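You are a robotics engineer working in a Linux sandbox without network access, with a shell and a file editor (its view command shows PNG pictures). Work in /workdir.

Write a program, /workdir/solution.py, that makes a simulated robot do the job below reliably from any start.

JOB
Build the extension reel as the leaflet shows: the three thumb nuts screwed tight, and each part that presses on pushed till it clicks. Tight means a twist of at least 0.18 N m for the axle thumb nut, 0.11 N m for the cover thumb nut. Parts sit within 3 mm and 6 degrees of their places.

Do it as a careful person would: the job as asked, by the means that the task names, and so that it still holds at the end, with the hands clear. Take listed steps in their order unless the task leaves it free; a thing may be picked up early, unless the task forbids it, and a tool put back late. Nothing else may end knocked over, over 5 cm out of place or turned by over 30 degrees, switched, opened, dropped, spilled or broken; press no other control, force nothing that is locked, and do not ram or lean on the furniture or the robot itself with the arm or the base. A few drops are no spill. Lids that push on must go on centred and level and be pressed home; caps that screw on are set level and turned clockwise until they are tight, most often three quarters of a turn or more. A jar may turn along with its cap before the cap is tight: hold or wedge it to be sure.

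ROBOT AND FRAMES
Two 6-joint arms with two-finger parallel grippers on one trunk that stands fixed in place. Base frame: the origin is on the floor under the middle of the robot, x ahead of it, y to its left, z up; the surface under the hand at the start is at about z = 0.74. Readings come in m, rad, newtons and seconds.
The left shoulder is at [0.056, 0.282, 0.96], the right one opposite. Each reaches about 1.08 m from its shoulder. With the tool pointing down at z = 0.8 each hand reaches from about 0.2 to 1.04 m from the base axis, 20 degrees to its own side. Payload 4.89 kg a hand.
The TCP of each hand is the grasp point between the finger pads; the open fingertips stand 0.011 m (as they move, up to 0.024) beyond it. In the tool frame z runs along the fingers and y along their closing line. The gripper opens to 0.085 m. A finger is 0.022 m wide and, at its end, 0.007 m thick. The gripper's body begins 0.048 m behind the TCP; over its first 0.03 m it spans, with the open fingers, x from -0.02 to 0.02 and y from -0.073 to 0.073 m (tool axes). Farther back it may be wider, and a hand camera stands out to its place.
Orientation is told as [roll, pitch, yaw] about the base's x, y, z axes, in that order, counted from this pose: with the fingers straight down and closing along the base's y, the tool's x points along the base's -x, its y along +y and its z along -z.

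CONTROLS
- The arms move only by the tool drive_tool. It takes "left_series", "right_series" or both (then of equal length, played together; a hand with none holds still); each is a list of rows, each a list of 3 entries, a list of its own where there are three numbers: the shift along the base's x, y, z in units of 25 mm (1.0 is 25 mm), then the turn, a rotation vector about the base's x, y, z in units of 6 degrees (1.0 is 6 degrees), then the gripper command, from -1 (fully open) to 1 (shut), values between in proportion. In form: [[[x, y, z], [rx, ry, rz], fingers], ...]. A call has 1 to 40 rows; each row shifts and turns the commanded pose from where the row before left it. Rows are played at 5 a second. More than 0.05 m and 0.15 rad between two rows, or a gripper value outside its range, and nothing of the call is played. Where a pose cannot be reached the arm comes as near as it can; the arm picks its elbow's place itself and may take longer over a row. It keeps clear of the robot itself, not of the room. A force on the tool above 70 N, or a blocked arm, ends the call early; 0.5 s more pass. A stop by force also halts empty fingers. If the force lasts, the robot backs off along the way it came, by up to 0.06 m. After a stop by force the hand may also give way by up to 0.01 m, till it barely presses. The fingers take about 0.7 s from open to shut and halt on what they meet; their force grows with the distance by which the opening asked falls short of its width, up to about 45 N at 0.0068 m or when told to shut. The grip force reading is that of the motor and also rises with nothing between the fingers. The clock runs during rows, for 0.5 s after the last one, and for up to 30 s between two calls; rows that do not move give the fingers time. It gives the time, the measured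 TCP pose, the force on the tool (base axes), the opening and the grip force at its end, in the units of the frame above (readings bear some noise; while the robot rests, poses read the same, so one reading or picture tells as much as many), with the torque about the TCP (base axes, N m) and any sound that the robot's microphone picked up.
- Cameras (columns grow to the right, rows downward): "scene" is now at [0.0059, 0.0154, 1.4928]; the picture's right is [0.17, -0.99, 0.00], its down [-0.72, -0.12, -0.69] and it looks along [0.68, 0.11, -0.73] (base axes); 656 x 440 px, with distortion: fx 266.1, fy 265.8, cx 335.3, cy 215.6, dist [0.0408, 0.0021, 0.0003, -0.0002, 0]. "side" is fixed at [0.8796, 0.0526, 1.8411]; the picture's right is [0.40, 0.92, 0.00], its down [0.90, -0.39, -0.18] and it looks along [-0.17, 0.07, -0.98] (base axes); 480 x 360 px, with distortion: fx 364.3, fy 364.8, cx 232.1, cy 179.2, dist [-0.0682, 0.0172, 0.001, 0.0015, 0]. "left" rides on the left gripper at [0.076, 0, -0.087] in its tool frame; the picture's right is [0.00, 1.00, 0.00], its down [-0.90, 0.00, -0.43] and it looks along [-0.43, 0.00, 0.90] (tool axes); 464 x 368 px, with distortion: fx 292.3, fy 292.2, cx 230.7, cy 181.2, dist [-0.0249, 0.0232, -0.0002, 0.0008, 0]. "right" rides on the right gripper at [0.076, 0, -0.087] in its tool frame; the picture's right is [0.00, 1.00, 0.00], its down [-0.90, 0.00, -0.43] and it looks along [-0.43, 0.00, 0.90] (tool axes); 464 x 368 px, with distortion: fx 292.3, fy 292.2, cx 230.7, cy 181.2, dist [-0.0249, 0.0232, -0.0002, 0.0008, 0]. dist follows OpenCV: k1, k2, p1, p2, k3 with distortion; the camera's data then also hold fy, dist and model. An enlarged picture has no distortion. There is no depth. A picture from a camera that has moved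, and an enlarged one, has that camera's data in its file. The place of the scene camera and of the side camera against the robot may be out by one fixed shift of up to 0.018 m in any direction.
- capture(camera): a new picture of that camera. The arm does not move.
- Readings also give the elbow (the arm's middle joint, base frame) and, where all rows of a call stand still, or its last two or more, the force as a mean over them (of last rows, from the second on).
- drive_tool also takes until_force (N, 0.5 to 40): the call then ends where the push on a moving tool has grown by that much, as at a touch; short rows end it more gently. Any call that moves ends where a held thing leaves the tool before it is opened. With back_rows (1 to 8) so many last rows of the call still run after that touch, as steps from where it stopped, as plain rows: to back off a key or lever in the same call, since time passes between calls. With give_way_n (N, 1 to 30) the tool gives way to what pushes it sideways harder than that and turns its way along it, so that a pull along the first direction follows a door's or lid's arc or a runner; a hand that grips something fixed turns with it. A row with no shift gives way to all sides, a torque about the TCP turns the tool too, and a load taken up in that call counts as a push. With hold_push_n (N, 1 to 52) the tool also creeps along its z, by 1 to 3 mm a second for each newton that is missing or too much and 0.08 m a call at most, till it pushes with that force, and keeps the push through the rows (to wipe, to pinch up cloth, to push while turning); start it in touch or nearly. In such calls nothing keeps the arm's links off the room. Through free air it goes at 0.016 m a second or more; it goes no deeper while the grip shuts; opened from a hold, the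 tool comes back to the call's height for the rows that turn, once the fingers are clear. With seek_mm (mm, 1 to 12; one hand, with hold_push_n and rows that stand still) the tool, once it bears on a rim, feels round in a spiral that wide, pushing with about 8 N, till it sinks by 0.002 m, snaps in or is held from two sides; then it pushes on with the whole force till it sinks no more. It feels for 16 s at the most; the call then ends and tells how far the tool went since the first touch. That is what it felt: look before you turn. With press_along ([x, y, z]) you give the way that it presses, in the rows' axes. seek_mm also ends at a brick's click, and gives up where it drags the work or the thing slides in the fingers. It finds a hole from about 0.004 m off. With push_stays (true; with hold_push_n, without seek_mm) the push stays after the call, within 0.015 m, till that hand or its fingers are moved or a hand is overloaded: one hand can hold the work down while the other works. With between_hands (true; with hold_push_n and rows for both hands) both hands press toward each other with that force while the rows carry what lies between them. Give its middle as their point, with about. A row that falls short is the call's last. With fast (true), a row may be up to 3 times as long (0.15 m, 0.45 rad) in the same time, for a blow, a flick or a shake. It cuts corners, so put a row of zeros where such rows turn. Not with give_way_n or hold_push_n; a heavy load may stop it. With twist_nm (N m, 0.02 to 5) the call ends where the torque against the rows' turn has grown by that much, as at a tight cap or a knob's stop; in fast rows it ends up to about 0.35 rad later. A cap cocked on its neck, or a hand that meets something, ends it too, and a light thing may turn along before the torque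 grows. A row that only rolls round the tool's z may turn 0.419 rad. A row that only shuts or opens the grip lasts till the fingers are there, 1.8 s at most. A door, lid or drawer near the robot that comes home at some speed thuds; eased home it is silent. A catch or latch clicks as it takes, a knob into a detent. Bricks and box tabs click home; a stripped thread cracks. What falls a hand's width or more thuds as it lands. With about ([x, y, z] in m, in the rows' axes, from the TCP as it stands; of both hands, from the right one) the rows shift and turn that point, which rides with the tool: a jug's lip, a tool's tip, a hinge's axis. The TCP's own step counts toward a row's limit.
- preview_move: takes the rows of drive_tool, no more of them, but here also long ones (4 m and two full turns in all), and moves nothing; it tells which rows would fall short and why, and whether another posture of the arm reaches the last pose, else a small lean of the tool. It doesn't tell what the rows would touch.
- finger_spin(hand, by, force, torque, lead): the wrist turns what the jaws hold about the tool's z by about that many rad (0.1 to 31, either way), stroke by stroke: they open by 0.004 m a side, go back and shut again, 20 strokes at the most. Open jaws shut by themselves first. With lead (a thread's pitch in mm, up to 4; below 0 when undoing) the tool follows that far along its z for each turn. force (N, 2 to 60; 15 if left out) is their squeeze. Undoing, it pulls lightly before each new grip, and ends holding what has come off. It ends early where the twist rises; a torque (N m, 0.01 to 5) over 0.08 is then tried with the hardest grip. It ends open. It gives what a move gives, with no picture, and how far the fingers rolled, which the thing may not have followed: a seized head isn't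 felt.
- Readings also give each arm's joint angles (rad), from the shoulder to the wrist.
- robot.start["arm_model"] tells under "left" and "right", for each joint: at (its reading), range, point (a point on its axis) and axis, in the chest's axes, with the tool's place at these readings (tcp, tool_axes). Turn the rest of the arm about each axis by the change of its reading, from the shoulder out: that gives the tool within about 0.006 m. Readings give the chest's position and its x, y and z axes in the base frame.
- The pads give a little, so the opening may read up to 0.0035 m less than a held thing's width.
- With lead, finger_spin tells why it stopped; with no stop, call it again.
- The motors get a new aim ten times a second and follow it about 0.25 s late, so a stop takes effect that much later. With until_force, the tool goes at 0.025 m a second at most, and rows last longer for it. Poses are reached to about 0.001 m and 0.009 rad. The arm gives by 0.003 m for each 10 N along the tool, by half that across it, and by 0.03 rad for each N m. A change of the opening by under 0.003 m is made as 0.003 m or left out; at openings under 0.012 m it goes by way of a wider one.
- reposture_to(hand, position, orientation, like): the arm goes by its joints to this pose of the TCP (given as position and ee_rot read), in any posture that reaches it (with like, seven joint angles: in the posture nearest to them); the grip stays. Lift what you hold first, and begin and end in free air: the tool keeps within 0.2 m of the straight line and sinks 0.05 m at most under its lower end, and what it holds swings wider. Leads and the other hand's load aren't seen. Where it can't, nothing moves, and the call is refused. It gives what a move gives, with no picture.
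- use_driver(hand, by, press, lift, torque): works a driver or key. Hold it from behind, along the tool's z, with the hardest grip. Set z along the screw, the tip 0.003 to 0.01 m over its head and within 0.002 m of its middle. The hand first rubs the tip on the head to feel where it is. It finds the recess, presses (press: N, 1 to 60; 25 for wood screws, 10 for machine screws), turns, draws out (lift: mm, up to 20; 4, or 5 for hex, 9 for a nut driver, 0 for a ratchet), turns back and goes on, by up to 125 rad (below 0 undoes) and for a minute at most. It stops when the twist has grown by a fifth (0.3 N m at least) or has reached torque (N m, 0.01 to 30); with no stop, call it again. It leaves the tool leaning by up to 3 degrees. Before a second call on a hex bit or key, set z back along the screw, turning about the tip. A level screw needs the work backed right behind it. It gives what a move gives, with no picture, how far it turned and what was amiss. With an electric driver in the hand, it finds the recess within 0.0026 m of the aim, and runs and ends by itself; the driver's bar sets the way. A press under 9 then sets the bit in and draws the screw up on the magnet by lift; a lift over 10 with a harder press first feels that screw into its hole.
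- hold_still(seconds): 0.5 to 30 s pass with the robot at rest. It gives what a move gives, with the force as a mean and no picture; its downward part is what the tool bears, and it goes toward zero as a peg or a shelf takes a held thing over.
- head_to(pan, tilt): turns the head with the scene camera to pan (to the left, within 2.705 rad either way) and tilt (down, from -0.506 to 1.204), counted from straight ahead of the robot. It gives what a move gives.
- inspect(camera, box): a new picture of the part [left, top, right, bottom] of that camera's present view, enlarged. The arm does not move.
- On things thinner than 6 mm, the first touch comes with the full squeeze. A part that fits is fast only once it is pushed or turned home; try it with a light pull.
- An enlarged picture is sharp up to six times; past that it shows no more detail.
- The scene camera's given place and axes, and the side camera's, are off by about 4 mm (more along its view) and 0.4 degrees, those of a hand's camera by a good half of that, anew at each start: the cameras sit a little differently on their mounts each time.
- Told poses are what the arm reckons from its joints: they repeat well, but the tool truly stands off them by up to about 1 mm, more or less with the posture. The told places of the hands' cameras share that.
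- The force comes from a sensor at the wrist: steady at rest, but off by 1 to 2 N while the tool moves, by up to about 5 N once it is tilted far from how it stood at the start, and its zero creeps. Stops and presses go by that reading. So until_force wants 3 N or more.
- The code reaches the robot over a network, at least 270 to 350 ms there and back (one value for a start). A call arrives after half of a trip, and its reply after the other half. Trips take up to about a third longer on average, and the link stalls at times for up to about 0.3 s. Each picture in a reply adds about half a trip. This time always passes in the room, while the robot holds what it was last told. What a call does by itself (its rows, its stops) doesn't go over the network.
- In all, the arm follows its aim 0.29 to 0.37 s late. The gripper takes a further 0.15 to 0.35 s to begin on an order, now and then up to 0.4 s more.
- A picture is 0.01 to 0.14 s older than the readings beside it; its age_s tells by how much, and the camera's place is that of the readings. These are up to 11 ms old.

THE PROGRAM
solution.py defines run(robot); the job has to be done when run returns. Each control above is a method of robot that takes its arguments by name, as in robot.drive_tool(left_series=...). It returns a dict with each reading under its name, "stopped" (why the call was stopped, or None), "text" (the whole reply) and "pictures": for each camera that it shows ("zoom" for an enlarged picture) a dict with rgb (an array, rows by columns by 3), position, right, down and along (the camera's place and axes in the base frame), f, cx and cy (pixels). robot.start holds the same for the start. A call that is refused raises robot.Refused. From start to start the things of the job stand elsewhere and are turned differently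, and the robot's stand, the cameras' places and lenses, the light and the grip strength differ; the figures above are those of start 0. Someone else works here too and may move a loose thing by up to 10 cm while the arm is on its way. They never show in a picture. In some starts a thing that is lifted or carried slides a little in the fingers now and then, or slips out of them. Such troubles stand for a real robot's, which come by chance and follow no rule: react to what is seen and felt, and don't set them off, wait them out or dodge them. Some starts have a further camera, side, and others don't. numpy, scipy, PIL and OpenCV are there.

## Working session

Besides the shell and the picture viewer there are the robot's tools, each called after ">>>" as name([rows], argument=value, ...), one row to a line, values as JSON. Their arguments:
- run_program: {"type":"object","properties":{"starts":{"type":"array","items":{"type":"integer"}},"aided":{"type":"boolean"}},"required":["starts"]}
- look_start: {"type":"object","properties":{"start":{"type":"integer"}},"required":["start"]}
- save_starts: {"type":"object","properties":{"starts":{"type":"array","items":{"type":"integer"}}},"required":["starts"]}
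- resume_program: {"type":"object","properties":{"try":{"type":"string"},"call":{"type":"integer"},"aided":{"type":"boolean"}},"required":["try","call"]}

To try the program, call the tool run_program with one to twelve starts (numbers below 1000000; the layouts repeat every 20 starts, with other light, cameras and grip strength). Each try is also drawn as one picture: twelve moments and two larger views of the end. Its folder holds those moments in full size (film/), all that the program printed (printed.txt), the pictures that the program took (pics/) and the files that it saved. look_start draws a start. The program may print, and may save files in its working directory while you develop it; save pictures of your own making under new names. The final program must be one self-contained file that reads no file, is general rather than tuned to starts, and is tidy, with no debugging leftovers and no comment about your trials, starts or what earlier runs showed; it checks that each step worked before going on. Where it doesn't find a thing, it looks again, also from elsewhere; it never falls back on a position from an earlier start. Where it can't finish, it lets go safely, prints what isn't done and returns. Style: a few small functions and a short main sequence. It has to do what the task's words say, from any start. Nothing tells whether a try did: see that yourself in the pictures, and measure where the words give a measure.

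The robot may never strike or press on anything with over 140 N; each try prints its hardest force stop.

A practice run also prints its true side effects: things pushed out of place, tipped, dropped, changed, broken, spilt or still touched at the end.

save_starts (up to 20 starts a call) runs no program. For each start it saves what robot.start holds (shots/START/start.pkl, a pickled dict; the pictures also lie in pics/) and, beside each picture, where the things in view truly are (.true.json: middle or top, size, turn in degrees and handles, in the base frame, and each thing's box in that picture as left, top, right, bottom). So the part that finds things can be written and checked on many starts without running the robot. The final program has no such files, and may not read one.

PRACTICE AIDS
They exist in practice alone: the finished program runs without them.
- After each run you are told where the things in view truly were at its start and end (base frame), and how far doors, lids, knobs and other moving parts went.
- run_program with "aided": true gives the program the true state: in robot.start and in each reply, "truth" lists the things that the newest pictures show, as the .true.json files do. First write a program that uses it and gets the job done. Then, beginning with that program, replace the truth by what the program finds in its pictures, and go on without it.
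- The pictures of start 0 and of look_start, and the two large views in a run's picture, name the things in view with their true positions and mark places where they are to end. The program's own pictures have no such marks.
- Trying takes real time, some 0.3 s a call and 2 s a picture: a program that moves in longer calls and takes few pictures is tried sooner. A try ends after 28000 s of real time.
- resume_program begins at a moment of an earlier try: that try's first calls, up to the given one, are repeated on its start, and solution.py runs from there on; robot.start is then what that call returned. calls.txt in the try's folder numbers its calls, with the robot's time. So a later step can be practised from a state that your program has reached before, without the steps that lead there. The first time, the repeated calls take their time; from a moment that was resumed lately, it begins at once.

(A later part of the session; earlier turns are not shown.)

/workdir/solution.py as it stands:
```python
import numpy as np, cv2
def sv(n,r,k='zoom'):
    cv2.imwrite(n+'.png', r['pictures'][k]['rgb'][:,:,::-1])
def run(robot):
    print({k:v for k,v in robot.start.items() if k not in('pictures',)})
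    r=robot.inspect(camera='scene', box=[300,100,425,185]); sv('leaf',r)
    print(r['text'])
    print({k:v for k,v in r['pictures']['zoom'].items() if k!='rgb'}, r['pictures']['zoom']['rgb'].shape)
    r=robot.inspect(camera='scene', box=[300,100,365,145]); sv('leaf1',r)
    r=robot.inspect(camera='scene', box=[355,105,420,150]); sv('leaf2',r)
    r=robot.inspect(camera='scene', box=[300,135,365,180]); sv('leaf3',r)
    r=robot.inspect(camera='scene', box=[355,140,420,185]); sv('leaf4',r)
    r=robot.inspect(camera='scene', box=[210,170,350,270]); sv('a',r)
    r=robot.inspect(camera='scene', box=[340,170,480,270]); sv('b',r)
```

```bash
cd /workdir; cat > tab2.py <<'E'
import json,glob,pickle
from collections import defaultdict
D=defaultdict(list);B={}
for s in range(20):
    seen={}
    for f in sorted(glob.glob(f'shots/{s}/pics/*.true.json')):
        for t in json.load(open(f))['things']:
            seen[(t['name'],tuple(t['centre']))]=t
    for t in seen.values():
        D[t['name']].append((s,t))
        if t['name']=='reel parts board':B[s]=t['centre']
for n,l in D.items():
    if n.startswith(('reel','drum','axle wa')):continue
    print(n,l[0][1]['size'])
    for s,t in l: print(s,'%d %d z%d'%(round((t['centre'][0]-B[s][0])*1e3),round((t['centre'][1]-B[s][1])*1e3),round(t['centre'][2]*1e3-740)),'y%d t%d'%(int(t['yaw']),t['tilt']),end='; ')
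    print()
E
python3 tab2.py; python3 -c "
import pickle
for s in range(20):
    d=pickle.load(open(f'/workdir/shots/{s}/start.pkl','rb'))
    print(s,d['left_position'],d['right_position'],d['left_ee_rot'],d['head pan, tilt'],d['chest position'],list(d['pictures']))
"; pip list 2>/dev/null
```

```text
bearing bush [0.038, 0.036, 0.027]
0 120 428 z13 y-143 t0; 1 162 345 z21 y79 t29; 2 9 423 z13 y19 t0; 3 -130 300 z25 y-30 t0; 4 141 432 z13 y82 t0; 5 -161 144 z21 y38 t31; 6 -129 156 z25 y130 t0; 7 104 420 z13 y26 t0; 8 -118 339 z25 y-150 t0; 9 171 269 z19 y6 t19; 10 -135 432 z13 y157 t0; 11 37 416 z20 y52 t23; 12 174 337 z13 y-42 t0; 13 176 381 z13 y-167 t0; 14 -92 141 z25 y-157 t0; 15 -97 430 z13 y-97 t0; 16 122 412 z21 y-157 t29; 17 167 409 z13 y-53 t0; 18 148 373 z25 y31 t0; 19 -68 431 z13 y-83 t0; 
axle thumb nut [0.031, 0.031, 0.014]
0 -159 105 z13 y-112 t41; 1 -104 163 z19 y-34 t0; 2 -78 126 z19 y-109 t0; 3 -105 425 z7 y53 t0; 4 -51 416 z7 y-125 t0; 5 -158 257 z14 y-80 t49; 6 -59 419 z7 y-36 t0; 7 -125 420 z7 y-31 t0; 8 -138 407 z14 y-169 t52; 9 -128 162 z19 y131 t0; 10 161 399 z13 y92 t39; 11 -77 278 z19 y155 t0; 12 -107 358 z19 y89 t0; 13 66 420 z7 y11 t0; 14 -48 383 z19 y-100 t0; 15 49 416 z7 y63 t0; 16 -157 308 z15 y-119 t57; 17 94 161 z19 y-33 t0; 18 -135 204 z19 y76 t0; 19 -128 349 z19 y88 t0; 
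lead guide [0.022, 0.012, 0.04]
0 -27 411 z14 y-147 t108; 1 -128 439 z6 y-163 t90; 2 178 361 z6 y163 t90; 3 -140 379 z18 y-109 t90; 4 168 251 z6 y-14 t90; 5 161 397 z14 y-83 t64; 6 50 413 z13 y36 t73; 7 -70 191 z18 y159 t90; 8 53 426 z6 y48 t90; 9 184 385 z6 y-154 t90; 10 85 393 z18 y72 t90; 11 -56 399 z18 y-132 t90; 12 -114 292 z18 y-166 t90; 13 -149 269 z18 y-170 t90; 14 162 284 z13 y-141 t76; 15 105 408 z14 y178 t117; 16 -34 380 z18 y39 t90; 17 131 339 z18 y103 t90; 18 -162 89 z14 y-88 t113; 19 177 438 z6 y145 t90; 
cover thumb nut [0.02, 0.02, 0.024]
0 -149 -91 z24 y142 t0; 0 115 -415 z12 y70 t0; 1 -92 -162 z24 y-70 t0; 1 -26 -413 z12 y-28 t0; 2 -66 -359 z24 y-118 t0; 2 111 -371 z24 y36 t0; 3 -148 -353 z24 y-11 t0; 3 -120 -145 z24 y-100 t0; 4 6 -451 z12 y-63 t0; 4 195 -280 z12 y94 t0; 5 -33 -429 z12 y-58 t0; 5 168 -281 z12 y2 t0; 6 -147 -324 z24 y-139 t0; 6 195 -269 z12 y-106 t0; 7 -138 -186 z24 y-157 t0; 7 -145 -232 z24 y-148 t0; 8 -145 -196 z24 y102 t0; 8 113 -422 z10 y-179 t90; 9 -136 -173 z24 y-166 t0; 9 -110 -210 z24 y-90 t0; 10 -136 -137 z24 y-18 t0; 10 65 -443 z10 y-12 t90; 11 -144 -160 z24 y116 t0; 11 -80 -304 z24 y67 t0; 12 -85 -168 z24 y-73 t0; 12 -64 -392 z24 y-55 t0; 13 172 -299 z12 y-119 t0; 13 -148 -217 z24 y-76 t0; 14 -143 -154 z24 y57 t0; 14 7 -422 z12 y-21 t0; 15 160 -266 z12 y81 t0; 15 86 -421 z12 y89 t0; 16 -110 -150 z24 y-90 t0; 16 -93 -234 z24 y-103 t0; 17 165 -245 z12 y19 t0; 17 188 -317 z10 y-79 t90; 18 -146 -144 z24 y-180 t0; 18 -84 -233 z24 y65 t0; 19 174 -323 z12 y-16 t0; 19 -115 -158 z24 y95 t0; 
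thermal cutout [0.02, 0.016, 0.029]
0 184 -350 z8 y113 t90; 1 -84 -425 z8 y-109 t90; 2 -8 -416 z8 y5 t90; 3 -38 -379 z20 y-128 t90; 4 199 -347 z8 y42 t90; 5 104 -436 z8 y113 t90; 6 4 -431 z8 y95 t90; 7 -83 -270 z20 y138 t90; 8 -72 -431 z8 y-47 t90; 9 -79 -328 z20 y30 t90; 10 195 -291 z8 y80 t90; 11 192 -238 z8 y169 t90; 12 -88 -439 z8 y167 t90; 13 -147 -361 z20 y-143 t90; 14 -40 -433 z8 y116 t90; 15 3 -438 z8 y15 t90; 16 -142 -165 z20 y-97 t90; 17 23 -457 z8 y106 t90; 18 129 -373 z20 y-45 t90; 19 153 -427 z8 y114 t90; 
reset button [0.014, 0.014, 0.012]
0 -121 -216 z18 y-145 t0; 1 -63 -359 z18 y-61 t0; 2 -22 -343 z18 y112 t0; 3 208 -410 z6 y-128 t0; 4 -121 -117 z18 y-46 t0; 5 -146 -337 z18 y-9 t0; 6 -97 -445 z6 y117 t0; 7 178 -384 z6 y118 t0; 8 140 -340 z18 y105 t0; 9 -95 -168 z18 y49 t0; 10 -131 -212 z18 y170 t0; 11 4 -393 z18 y-4 t0; 12 105 -359 z18 y28 t0; 13 -36 -477 z6 y140 t0; 14 -29 -479 z6 y124 t0; 15 -51 -442 z7 y178 t90; 16 205 -278 z6 y-29 t0; 17 200 -342 z6 y63 t0; 18 207 -411 z6 y100 t0; 19 2 -441 z6 y-179 t0; 
socket module [0.046, 0.046, 0.028]
0 -129 437 z14 y-29 t0; 1 -132 352 z26 y50 t0; 2 104 350 z26 y3 t0; 3 -106 193 z26 y-71 t0; 4 -124 398 z26 y-7 t0; 5 7 420 z21 y-167 t16; 6 -128 430 z20 y68 t16; 7 -109 325 z26 y12 t0; 8 -103 210 z26 y-170 t0; 9 -63 432 z20 y32 t17; 10 -127 289 z26 y-15 t0; 11 -144 202 z26 y2 t0; 12 -61 436 z14 y52 t0; 13 -129 195 z26 y-113 t0; 14 -135 409 z24 y-15 t23; 15 -138 184 z26 y39 t0; 16 -112 142 z26 y79 t0; 17 -119 422 z21 y-132 t14; 18 -65 429 z20 y112 t17; 19 -95 181 z26 y-59 t0; 
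crank grip [0.022, 0.022, 0.031]
0 28 -424 z10 y-36 t86; 1 -172 -411 z10 y-129 t86; 2 -66 -429 z10 y-174 t86; 3 47 -348 z23 y24 t86; 4 -71 -373 z23 y25 t86; 5 176 -317 z10 y-17 t86; 6 -64 -347 z23 y47 t86; 7 -18 -430 z10 y-108 t86; 8 -31 -432 z10 y-162 t85; 9 172 -419 z10 y-106 t86; 10 148 -431 z10 y-124 t86; 11 -9 -445 z10 y-179 t86; 12 187 -337 z10 y43 t86; 13 -90 -151 z23 y121 t86; 14 112 -454 z10 y-95 t86; 15 178 -356 z10 y0 t86; 16 149 -441 z10 y-32 t86; 17 -33 -382 z22 y156 t86; 18 -90 -439 z10 y-85 t86; 19 -171 -303 z10 y-171 t86; 
carrying handle [0.114, 0.02, 0.035]
0 -84 -336 z22 y76 t90; 1 114 -455 z16 y-89 t90; 2 -110 -320 z32 y-90 t0; 3 -128 -412 z13 y-5 t102; 4 -125 -217 z22 y-177 t90; 5 -127 -423 z10 y-1 t90; 6 -110 -320 z32 y-90 t0; 7 -140 -370 z22 y150 t90; 8 -132 -291 z22 y-141 t90; 9 54 -436 z10 y-160 t90; 10 -114 -412 z20 y125 t83; 11 -104 -376 z22 y21 t90; 12 102 -434 z10 y-168 t90; 13 26 -353 z22 y-172 t90; 14 -126 -375 z22 y-12 t90; 15 -129 -252 z22 y-19 t90; 16 -145 -310 z22 y95 t90; 17 91 -455 z16 y-118 t87; 18 106 -440 z10 y162 t90; 19 -112 -372 z22 y-3 t90; 
0 [0.5503, 0.2706, 1.063] [0.5716, -0.1764, 1.0358] [0.0, 0.0, 0.0] [0.166, 0.813] [-0.0, -0.0001, 0.9602] ['scene', 'right', 'left', 'side']
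1 [0.599, 0.1163, 1.0018] [0.5342, -0.4274, 1.0653] [0.0, -0.003, -0.004] [0.028, 0.826] [-0.0, 0.0001, 0.9599] ['scene', 'right', 'left', 'side']
2 [0.5566, 0.0697, 1.0443] [0.6496, -0.4611, 1.0929] [0.0, 0.0, 0.002] [-0.045, 0.798] [0.0001, -0.0, 0.9599] ['scene', 'right', 'left', 'side']
3 [0.4726, -0.0387, 1.1049] [0.4751, -0.5494, 1.0417] [0.0, 0.0, 0.002] [-0.166, 0.855] [-0.0001, 0.0001, 0.9599] ['scene', 'right', 'left', 'side']
4 [0.5858, 0.2417, 1.0137] [0.5088, -0.235, 1.0924] [0.0, 0.0, 0.0] [0.007, 0.691] [0.0, -0.0, 0.9601] ['scene', 'right', 'left', 'side']
5 [0.4735, 0.018, 1.1045] [0.4658, -0.4921, 1.06] [0.0, 0.0, 0.0] [-0.059, 0.866] [0.0, -0.0001, 0.9598] ['scene', 'right', 'left', 'side']
6 [0.6104, 0.0806, 1.0391] [0.5075, -0.3311, 1.0361] [0.0, 0.0, 0.0] [0.105, 0.791] [0.0, -0.0, 0.96] ['scene', 'right', 'left', 'side']
7 [0.59, 0.2251, 1.0924] [0.6233, -0.3329, 1.0349] [0.0, 0.0, 0.0] [0.061, 0.833] [-0.0, 0.0, 0.96] ['scene', 'right', 'left', 'side']
8 [0.5596, 0.0341, 1.0401] [0.4821, -0.3781, 1.0093] [0.0, 0.0, 0.0] [-0.105, 0.819] [-0.0001, 0.0, 0.96] ['scene', 'right', 'left', 'side']
9 [0.5514, 0.101, 1.0054] [0.5469, -0.3431, 1.0783] [0.0, 0.0, 0.002] [-0.01, 0.648] [-0.0001, 0.0, 0.9601] ['scene', 'right', 'left', 'side']
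10 [0.7033, 0.302, 1.0129] [0.6732, -0.3906, 1.0668] [0.0, 0.0, 0.0] [0.026, 0.754] [0.0, 0.0, 0.9601] ['scene', 'right', 'left', 'side']
11 [0.6442, 0.1676, 1.0421] [0.5171, -0.3334, 1.0059] [0.0, 0.0, 0.0] [-0.026, 0.817] [0.0, 0.0, 0.9599] ['scene', 'right', 'left', 'side']
12 [0.6453, 0.1876, 1.0574] [0.6062, -0.3805, 1.0774] [0.0, 0.0, 0.0] [-0.058, 0.801] [0.0, 0.0, 0.9601] ['scene', 'right', 'left', 'side']
13 [0.5583, 0.0496, 1.0813] [0.4597, -0.3886, 1.0347] [0.0, 0.0, 0.0] [-0.017, 0.778] [0.0001, 0.0, 0.9601] ['scene', 'right', 'left', 'side']
14 [0.5757, 0.1528, 1.0962] [0.5247, -0.3865, 1.0078] [0.0, 0.004, 0.002] [0.051, 0.674] [-0.0002, 0.0001, 0.96] ['scene', 'right', 'left', 'side']
15 [0.5417, 0.1435, 1.0545] [0.5526, -0.3957, 0.9989] [0.0, 0.0, 0.0] [-0.01, 0.778] [0.0001, 0.0, 0.96] ['scene', 'right', 'left', 'side']
16 [0.592, 0.1595, 1.017] [0.6188, -0.3913, 1.0168] [-0.002, 0.0, -0.004] [0.035, 0.843] [-0.0, 0.0001, 0.9601] ['scene', 'right', 'left', 'side']
17 [0.5464, 0.1247, 1.0868] [0.6481, -0.4226, 1.0579] [-0.002, 0.0, 0.0] [0.003, 0.792] [0.0001, 0.0001, 0.9601] ['scene', 'right', 'left', 'side']
18 [0.5602, 0.0015, 1.0266] [0.4735, -0.4058, 1.081] [0.0, 0.0, 0.0] [-0.087, 0.848] [0.0003, 0.0001, 0.9601] ['scene', 'right', 'left', 'side']
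19 [0.5587, 0.0444, 1.0726] [0.5322, -0.478, 1.0358] [0.0, 0.0, 0.0] [0.021, 0.85] [0.0002, -0.0001, 0.9599] ['scene', 'right', 'left', 'side']
```

View /workdir/m.png

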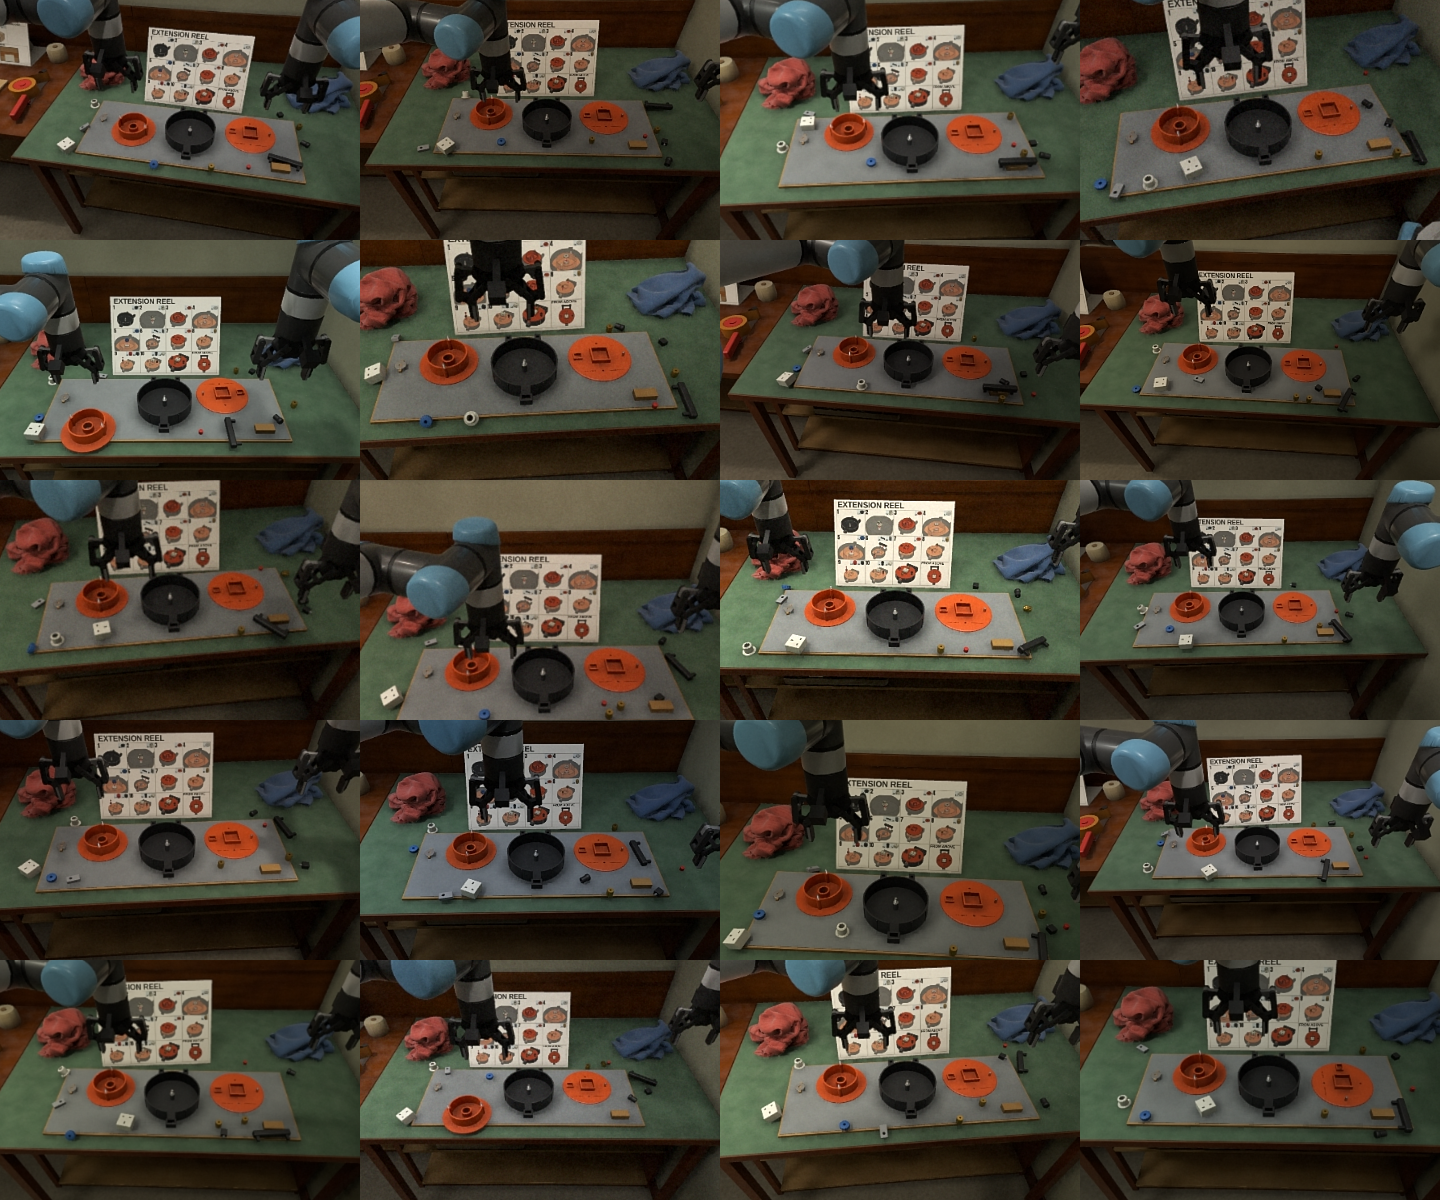

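```bash
cd /workdir; mkdir -p dev; cat > dev/base0.py <<'E'
import numpy as np, cv2, pickle, time
from scipy.spatial.transform import Rotation as Rot
R0=np.diag([-1.,1,-1])
def rv(v): return Rot.from_rotvec(v).as_matrix()
def Rz(a): return rv([0,0,a])
def Ry(a): return rv([0,a,0])
def Rx(a): return rv([a,0,0])
class H:
    def __init__(s,robot,side):
        s.r=robot; s.side=side; s.last=robot.start; s.g=-1
    def pose(s):
        return np.array(s.last[s.side+'_position']), Rot.from_euler('xyz',s.last[s.side+'_ee_rot']).as_matrix()@R0
    def go(s,p,R,step=0.04,rstep=0.13,**k):
        p0,Ra=s.pose(); d=np.array(p)-p0; w=Rot.from_matrix(R@Ra.T).as_rotvec()
        n=int(max(1,np.ceil(np.linalg.norm(d)/step),np.ceil(np.linalg.norm(w)/rstep)))
        rows=[[list(d/n/0.025),list(w/n/np.radians(6)),s.g]]*n
        for i in range(0,n,40):
            s.last=s.r.drive_tool(**{s.side+'_series':rows[i:i+40]},**k)
        return s.last
    def cam_to(s,target,dist,R):
        al=R@np.array([-0.43,0,0.903]); c=np.array(target)-dist*al
        return s.go(c-R@np.array([0.076,0,-0.087]),R)
def sv(n,r,k='zoom'):
    cv2.imwrite(n+'.png', r['pictures'][k]['rgb'][:,:,::-1])
E
cat dev/base0.py > solution.py; cat >> solution.py <<'E'
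def run(robot):
    L=H(robot,'left'); R=H(robot,'right')
    t=time.time()
    r=R.go([0.6,-0.35,1.1],R0); print(r['text'], list(r), list(r.get('pictures',{})), time.time()-t)
    t=time.time()
    r=L.cam_to([0.92,0.08,0.87],0.42,Ry(-0.6)@R0); print(r['text'],time.time()-t)
    t=time.time()
    r=robot.capture(camera='left'); sv('l',r,'left'); print(r['text'],list(r),time.time()-t)
    print({k:v for k,v in r['pictures']['left'].items() if k!='rgb'})
    for i in range(3):
        for j in range(3):
            t=time.time()
            r=robot.inspect(camera='left',box=[75+i*100,70+j*70,75+i*100+115,70+j*70+90]); sv(f'l{i}{j}',r);print(time.time()-t)
    print(r['text'],list(r),{k:v for k,v in r['pictures']['zoom'].items() if k!='rgb'},r['pictures']['zoom']['rgb'].shape)
    r=robot.preview_move(left_series=[[[0,0,-2],[0,0,0],-1]]);print(r)
E
```

```text
(no output)
```

>>> run_program(starts=[0])

```text
start 0: the program ran to its end; ended at 10 s after 13 calls; force stops 0; side effects: none; picture: runs/003_start0/film.png
truly, at the start (base frame, m): bearing bush middle [0.818, 0.508, 0.753], turned -143.0 degrees; reel drum middle [0.689, 0.299, 0.781], turned 162.0 degrees; axle washer middle [0.733, 0.437, 0.761], turned -90.0 degrees; drum cover middle [0.738, -0.145, 0.763], turned -90.0 degrees; axle thumb nut middle [0.539, 0.185, 0.753], turned -112.0 degrees; lead guide middle [0.671, 0.491, 0.754], turned -147.0 degrees; cover thumb nut middle [0.549, -0.011, 0.764], turned 142.0 degrees; cover thumb nut middle [0.813, -0.335, 0.752], turned 70.0 degrees; thermal cutout middle [0.882, -0.27, 0.748], turned 113.0 degrees; reset button middle [0.577, -0.136, 0.758], turned -145.0 degrees; socket module middle [0.569, 0.517, 0.754],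 turned -29.0 degrees; crank grip middle [0.726, -0.344, 0.75], turned -36.0 degrees; carrying handle middle [0.614, -0.256, 0.762], turned 76.0 degrees; reel shell middle [0.703, 0.08, 0.778], turned -90.0 degrees; reel parts board middle [0.698, 0.08, 0.755], turned -90.0 degrees
truly, at the end (base frame, m): bearing bush middle [0.818, 0.508, 0.753], turned -143.0 degrees; reel drum middle [0.689, 0.299, 0.781], turned 162.0 degrees; axle washer middle [0.733, 0.437, 0.761], turned -90.0 degrees; drum cover middle [0.738, -0.145, 0.763], turned -90.0 degrees; axle thumb nut middle [0.539, 0.185, 0.753], turned -112.0 degrees; lead guide middle [0.671, 0.491, 0.754], turned -147.0 degrees; cover thumb nut middle [0.549, -0.011, 0.764], turned 142.0 degrees; cover thumb nut middle [0.813, -0.335, 0.752], turned 70.0 degrees; thermal cutout middle [0.882, -0.27, 0.748], turned 113.0 degrees; reset button middle [0.577, -0.136, 0.758], turned -145.0 degrees; socket module middle [0.569, 0.517, 0.754], turned -29.0 degrees; crank grip middle [0.726, -0.344, 0.75], turned -36.0 degrees; carrying handle middle [0.614, -0.256, 0.762], turned 76.0 degrees; reel shell middle [0.703, 0.08, 0.778], turned -90.0 degrees; reel parts board middle [0.698, 0.08, 0.755], turned -90.0 degrees; reel leaflet middle [0.97, 0.092, 0.873], turned -92.0 degrees
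]
chest position: [-0.0, -0.0001, 0.9602]
chest axes: [[1.0, -0.0001, 0.0], [0.0001, 1.0, 0.0], [0.0, 0.0, 1.0]]
head pan, tilt: [0.166, 0.813] ['stopped', 'text', 'time_s', 'left_position', 'left_ee_rot', 'left_contact_force', 'left_wrist_torque', 'left_grip_width', 'left_finger_force', 'left_joint angles', 'left_elbow', 'right_position', 'right_ee_rot', 'right_contact_force', 'right_wrist_torque', 'right_grip_width', 'right_finger_force', 'right_joint angles', 'right_elbow', "right joints allow a turn about the tool's z of", 'chest position', 'chest axes', 'head pan, tilt', 'pictures'] [] 1.282442569732666
time_s: 4.2
left_position: [0.6684, 0.0794, 1.0528]
left_ee_rot: [0.002, -0.597, 0.0]
left_contact_force: [0.0, -0.9, 1.3]
left_wrist_torque: [0.09, 0.12, 0.06]
left_grip_width: 0.0851
left_finger_force: 0.1
left_joint angles: [0.393, 0.304, 0.0, 1.705, 2.567, 1.787, 0.33]
left_elbow: [0.1739, 0.365, 1.366]
right_position: [0.5995, -0.3502, 1.0996]
right_ee_rot: [0.0, 0.0, 0.0]
right_contact_force: [-0.2, 0.3, 0.0]
right_wrist_torque: [-0.05, -0.02, 0.0]
right_grip_width: 0.0851
right_finger_force: 0.1
right_joint angles: [-0.12, 0.089, 0.0, 1.588, 1.677, 1.571, -0.12]
right_elbow: [0.0979, -0.4179, 1.383]
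left joints allow a turn about the tool's z of: [3.316, -2.618]
chest position: [0.0001, -0.0002, 0.9602]
chest axes: [[1.0, -0.0001, -0.0001], [0.0001, 1.0, 0.0001], [0.0001, -0.0001, 1.0]]
head pan, tilt: [0.166, 0.813] 1.5023550987243652
taken ['stopped', 'text', 'taken', 'pictures'] 0.5712528228759766
{'position': array([0.5565, 0.0797, 1.0808]), 'right': array([0.0025, 1.    , 0.0021]), 'down': array([ 0.5036, -0.0031,  0.864 ]), 'along': array([ 0.864 , -0.0011, -0.5037]), 'f': 292.3, 'cx': 230.7, 'cy': 181.2, 'fy': 292.2, 'dist': array([-0.0249,  0.0232, -0.0002,  0.0008,  0.    ]), 'model': 'radial', 'age_s': 0.023}
0.6233112812042236
0.729168176651001
0.5894472599029541
0.5968916416168213
0.5946662425994873
0.598181962966919
0.596552848815918
0.620875358581543
0.6266889572143555
4.01 times; it has an f, cx and cy of its own ['stopped', 'text', '4.01 times; it has an f, cx and cy of its own', 'pictures'] {'position': array([0.5564, 0.0799, 1.0809]), 'right': array([0.0027, 1.    , 0.002 ]), 'down': array([ 0.5034, -0.0031,  0.8641]), 'along': array([ 0.8641, -0.0013, -0.5035]), 'f': 1171.0, 'cx': -177.5, 'cy': -110.5, 'age_s': 0.015} (374, 464, 3)
{'stopped': None, 'text': 'every row is in reach', 'every row is in reach': '', 'pictures': {}}
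```

```bash
cd /workdir/runs/003_start0; python3 -c "
import cv2,numpy as np
m=np.vstack([np.hstack([cv2.imread(f'l{i}{j}.png') for i in range(3)]) for j in range(3)])
cv2.imwrite('/workdir/m.png',m[::-1,::-1])"
```

```text
(no output)
```

View /workdir/m.png

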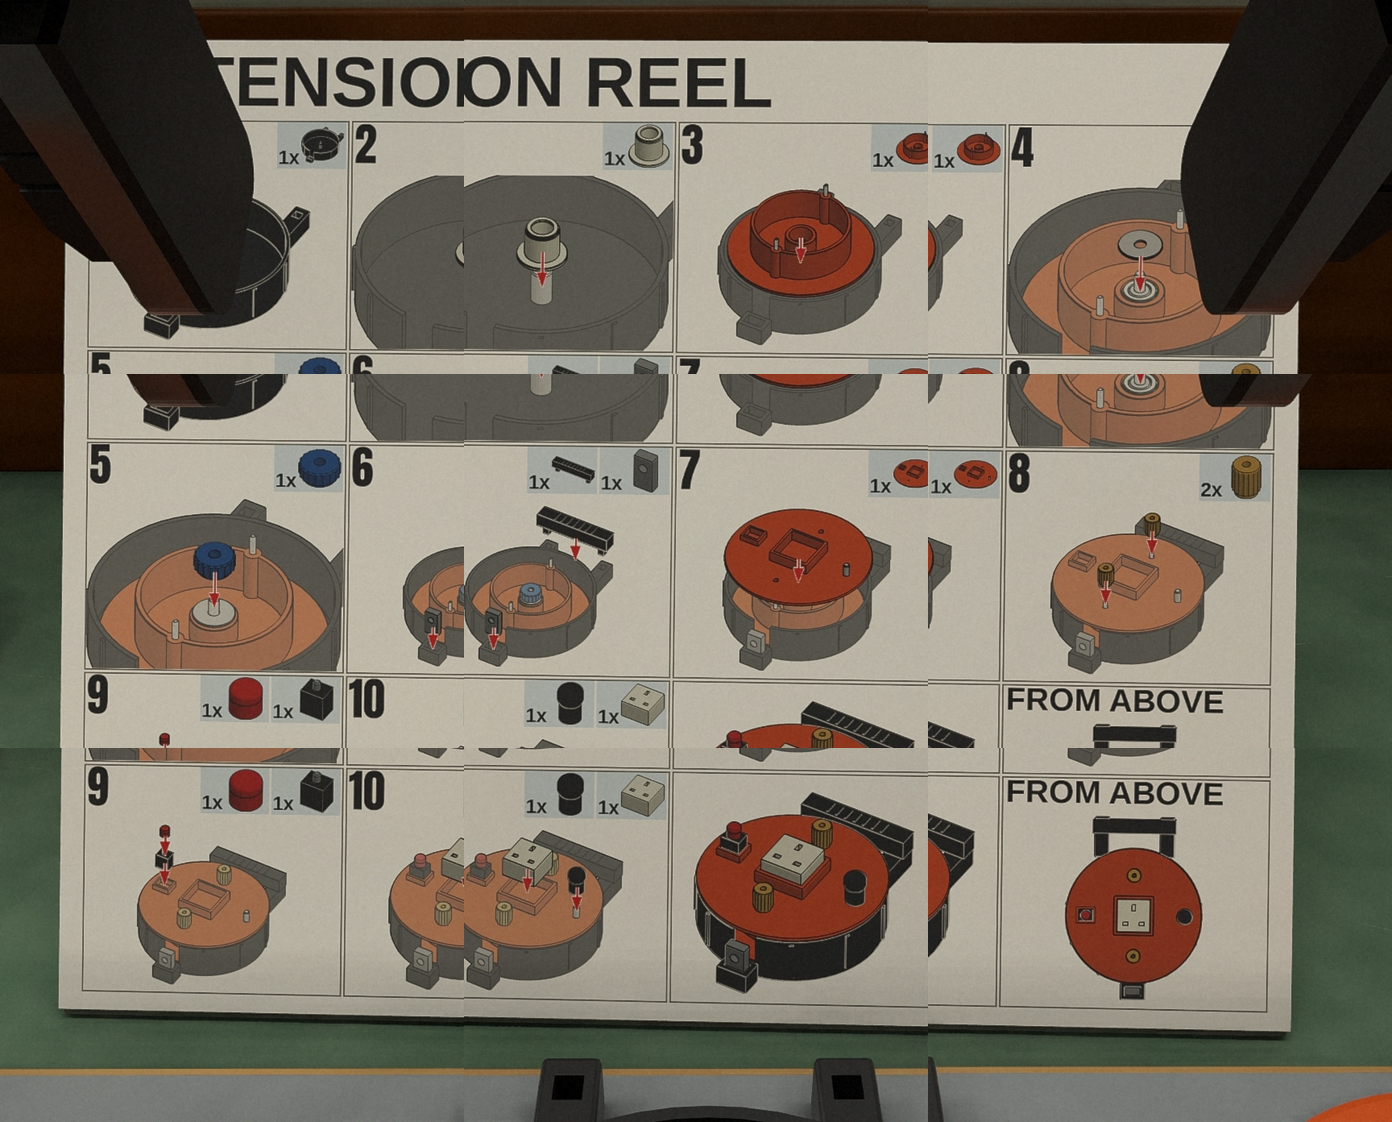

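```bash
cd /workdir; cat >> dev/base0.py <<'E'
def zoom(h,target,rad,log,name):
    p,R=h.pose(); c=p+R@np.array([0.076,0,-0.087])
    al=R@np.array([-0.43,0,0.903]); dn=R@np.array([-0.903,0,-0.43]); rt=R[:,1]
    d=np.array(target)-c; z=d@al; u=230.7+292.3*(d@rt)/z; v=181.2+292.3*(d@dn)/z; r=max(292.3*rad/z,31)
    box=[max(0,u-r*1.26),max(0,v-r),min(464,u+r*1.26),min(368,v+r)]
    rr=h.r.inspect(camera=h.side,box=[int(b) for b in box])
    log.append(dict(name=name,pic=rr['pictures']['zoom'],p=p,R=R,side=h.side,target=target,q=h.last[h.side+'_joint angles']))
E
cat dev/base0.py > solution.py; cat >> solution.py <<'E'
def run(robot):
    L=H(robot,'left'); R=H(robot,'right'); log=[]
    T=robot.start['truth']
    R.go([0.55,-0.45,1.1],R0)
    for h in (L,R):
        for t in T:
            n=t['name']; c=np.array(t['centre'])
            if n in('reel parts board','reel leaflet'): continue
            if (c[1]>0.05)!=(h is L) : continue
            rad=max(t['size'])*0.62+0.004
            big=rad>0.06
            for yaw,pitch,dist in ((0,0.44,0.2),(0,-0.6,0.22),(1.57,0,0.18),(-1.57,0,0.18),(-1.57,-0.6,0.22),(1.57,-0.6,0.22)):
                if big: dist+=0.1
                if c[0]>0.85 and pitch>0: pitch=0
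                Rt=Rz(yaw)@Ry(pitch)@R0
                r=h.cam_to(c,dist,Rt)
                if r['stopped']: print(n,yaw,pitch,r['stopped'])
                h.last=robot.hold_still(seconds=0.5)
                zoom(h,c,rad,log,n)
            h.go(h.pose()[0]*[1,1,0]+[0,0,0.98],Rz(0.8)@R0)
            h.go(c*[1,1,0]+[-0.05,0,0.98],R0)
        h.go([0.5,0.45 if h is L else -0.45,1.1],R0)
    pickle.dump((log,T),open('log.pkl','wb'))
E
```

```text
(no output)
```

>>> run_program(starts=[0], aided=true)

```text
start 0: the program ran to its end; ended at 525 s after 283 calls; force stops 0; side effects: none; picture: runs/004_start0/film.png
truly, at the start (base frame, m): bearing bush middle [0.818, 0.508, 0.753], turned -143.0 degrees; reel drum middle [0.689, 0.299, 0.781], turned 162.0 degrees; axle washer middle [0.733, 0.437, 0.761], turned -90.0 degrees; drum cover middle [0.738, -0.145, 0.763], turned -90.0 degrees; axle thumb nut middle [0.539, 0.185, 0.753], turned -112.0 degrees; lead guide middle [0.671, 0.491, 0.754], turned -147.0 degrees; cover thumb nut middle [0.549, -0.011, 0.764], turned 142.0 degrees; cover thumb nut middle [0.813, -0.335, 0.752], turned 70.0 degrees; thermal cutout middle [0.882, -0.27, 0.748], turned 113.0 degrees; reset button middle [0.577, -0.136, 0.758], turned -145.0 degrees; socket module middle [0.569, 0.517, 0.754], turned -29.0 degrees; crank grip middle [0.726, -0.344, 0.75], turned -36.0 degrees; carrying handle middle [0.614, -0.256, 0.762], turned 76.0 degrees; reel shell middle [0.703, 0.08, 0.778], turned -90.0 degrees; reel parts board middle [0.698, 0.08, 0.755], turned -90.0 degrees
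truly, at the end (base frame, m): bearing bush middle [0.818, 0.508, 0.753], turned -143.0 degrees; reel drum middle [0.689, 0.299, 0.781], turned 162.0 degrees; axle washer middle [0.733, 0.437, 0.761], turned -90.0 degrees; drum cover middle [0.738, -0.145, 0.763], turned -90.0 degrees; axle thumb nut middle [0.539, 0.185, 0.753], turned -112.0 degrees; lead guide middle [0.671, 0.491, 0.754], turned -147.0 degrees; cover thumb nut middle [0.549, -0.011, 0.764], turned 142.0 degrees; cover thumb nut middle [0.813, -0.335, 0.752], turned 70.0 degrees; thermal cutout middle [0.882, -0.27, 0.748], turned 113.0 degrees; reset button middle [0.577, -0.136, 0.758], turned -145.0 degrees; socket module middle [0.569, 0.517, 0.754], turned -29.0 degrees; crank grip middle [0.726, -0.344, 0.75], turned -36.0 degrees; carrying handle middle [0.614, -0.256, 0.762], turned 76.0 degrees
drum cover 1.57 -0.6 stopped in row 14 (right hand): the arm was blocked (forearm on something outside); the commanded pose is now the measured one
cover thumb nut 1.57 -0.6 stopped in row 8 (right hand): the arm was blocked (forearm on something outside); the commanded pose is now the measured one
thermal cutout 1.57 -0.6 stopped in row 13 (right hand): the arm was blocked (forearm on something outside); the commanded pose is now the measured one
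crank grip 1.57 -0.6 stopped in row 8 (right hand): the arm was blocked (forearm on something outside); the commanded pose is now the measured one
```

```bash
cd /workdir; cat > dev/mont.py <<'E'
import pickle,cv2,numpy as np,sys
log,T=pickle.load(open('runs/004_start0/log.pkl','rb'))
def sheet(idx,out,sc=1):
    rows=[]
    for i in idx:
        ims=[]
        for k in range(6):
            im=log[i*6+k]['pic']['rgb']; im=(255*(im/255.)**0.6).astype(np.uint8)
            im=cv2.resize(im[::-1,::-1],(int(464*sc),int(368*sc)),interpolation=cv2.INTER_AREA); ims.append(im)
        if sc<0.7: rows.append(np.hstack(ims))
        else: rows+= [np.hstack(ims[:3]),np.hstack(ims[3:])]
    cv2.imwrite(out,np.vstack(rows)[:,:,::-1])
if __name__=='__main__':
    for i in range(len(log)//6): print(i,log[i*6]['name'],[round(log[i*6+k]['pic']['f']) for k in range(6)])
    sheet([0,2,3,4,5],'m.png',0.55); sheet([8,10,11,12,13],'m2.png',0.55)
E
python3 dev/mont.py
```

```text
0 bearing bush [1329, 1457, 1199, 1198, 1210, 1474]
1 reel drum [501, 535, 468, 470, 535, 308]
2 axle washer [1540, 1695, 1382, 1382, 1716, 1714]
3 axle thumb nut [1595, 1736, 1427, 1425, 1738, 1736]
4 lead guide [1277, 1396, 1147, 1147, 1411, 1396]
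5 socket module [1129, 1253, 1018, 1010, 1243, 938]
6 reel shell [340, 363, 316, 301, 300, 352]
7 drum cover [457, 490, 426, 398, 396, 481]
8 cover thumb nut [1738, 1738, 1738, 1738, 1738, 1630]
9 cover thumb nut [1738, 1736, 1738, 1738, 1716, 1736]
10 thermal cutout [1673, 1736, 1506, 1505, 1506, 1574]
11 reset button [1738, 1738, 1738, 1714, 1738, 1738]
12 crank grip [1577, 1738, 1435, 1427, 1427, 1396]
13 carrying handle [738, 786, 686, 686, 786, 440]
```

View /workdir/m.png

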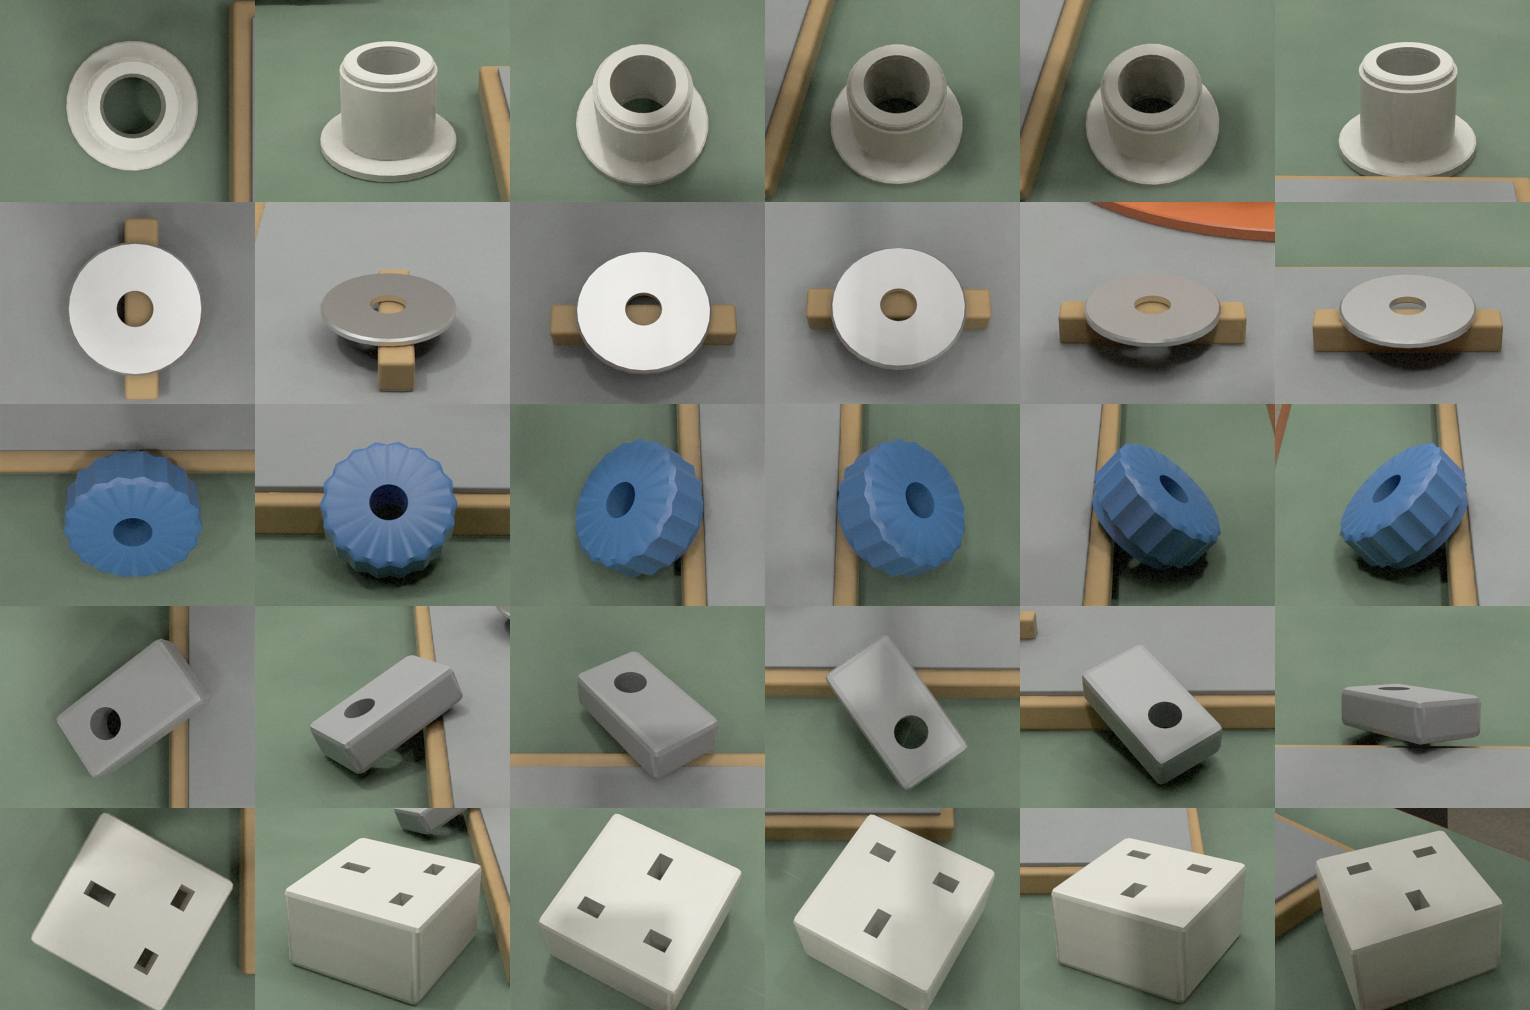

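View /workdir/m2.png

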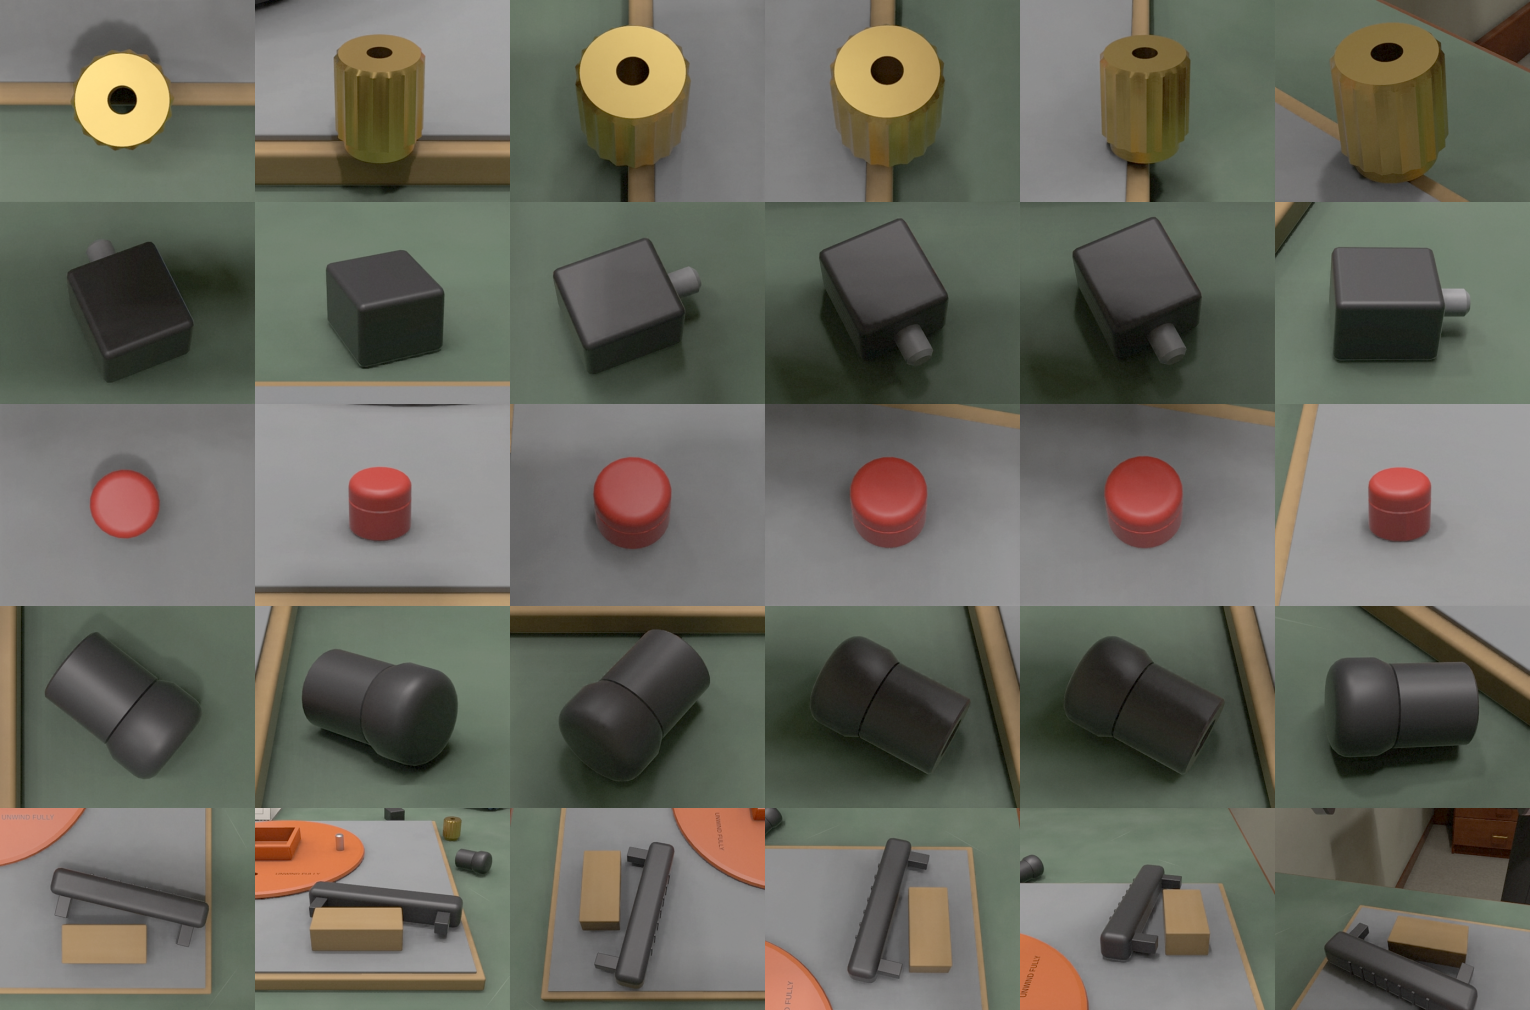

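```bash
cd /workdir; python3 -c "
import sys; sys.path.insert(0,'dev')
from mont import *
ims=[]
for i in (1,6,7):
    row=[]
    for k in (0,1,3):
        im=log[i*6+k]['pic']['rgb']; im=(255*(im/255.)**0.6).astype(np.uint8); row.append(cv2.resize(im[::-1,::-1],(464,368)))
    ims.append(np.hstack(row))
cv2.imwrite('m.png',np.vstack(ims)[:,:,::-1])
"
```

```text
(no output)
```

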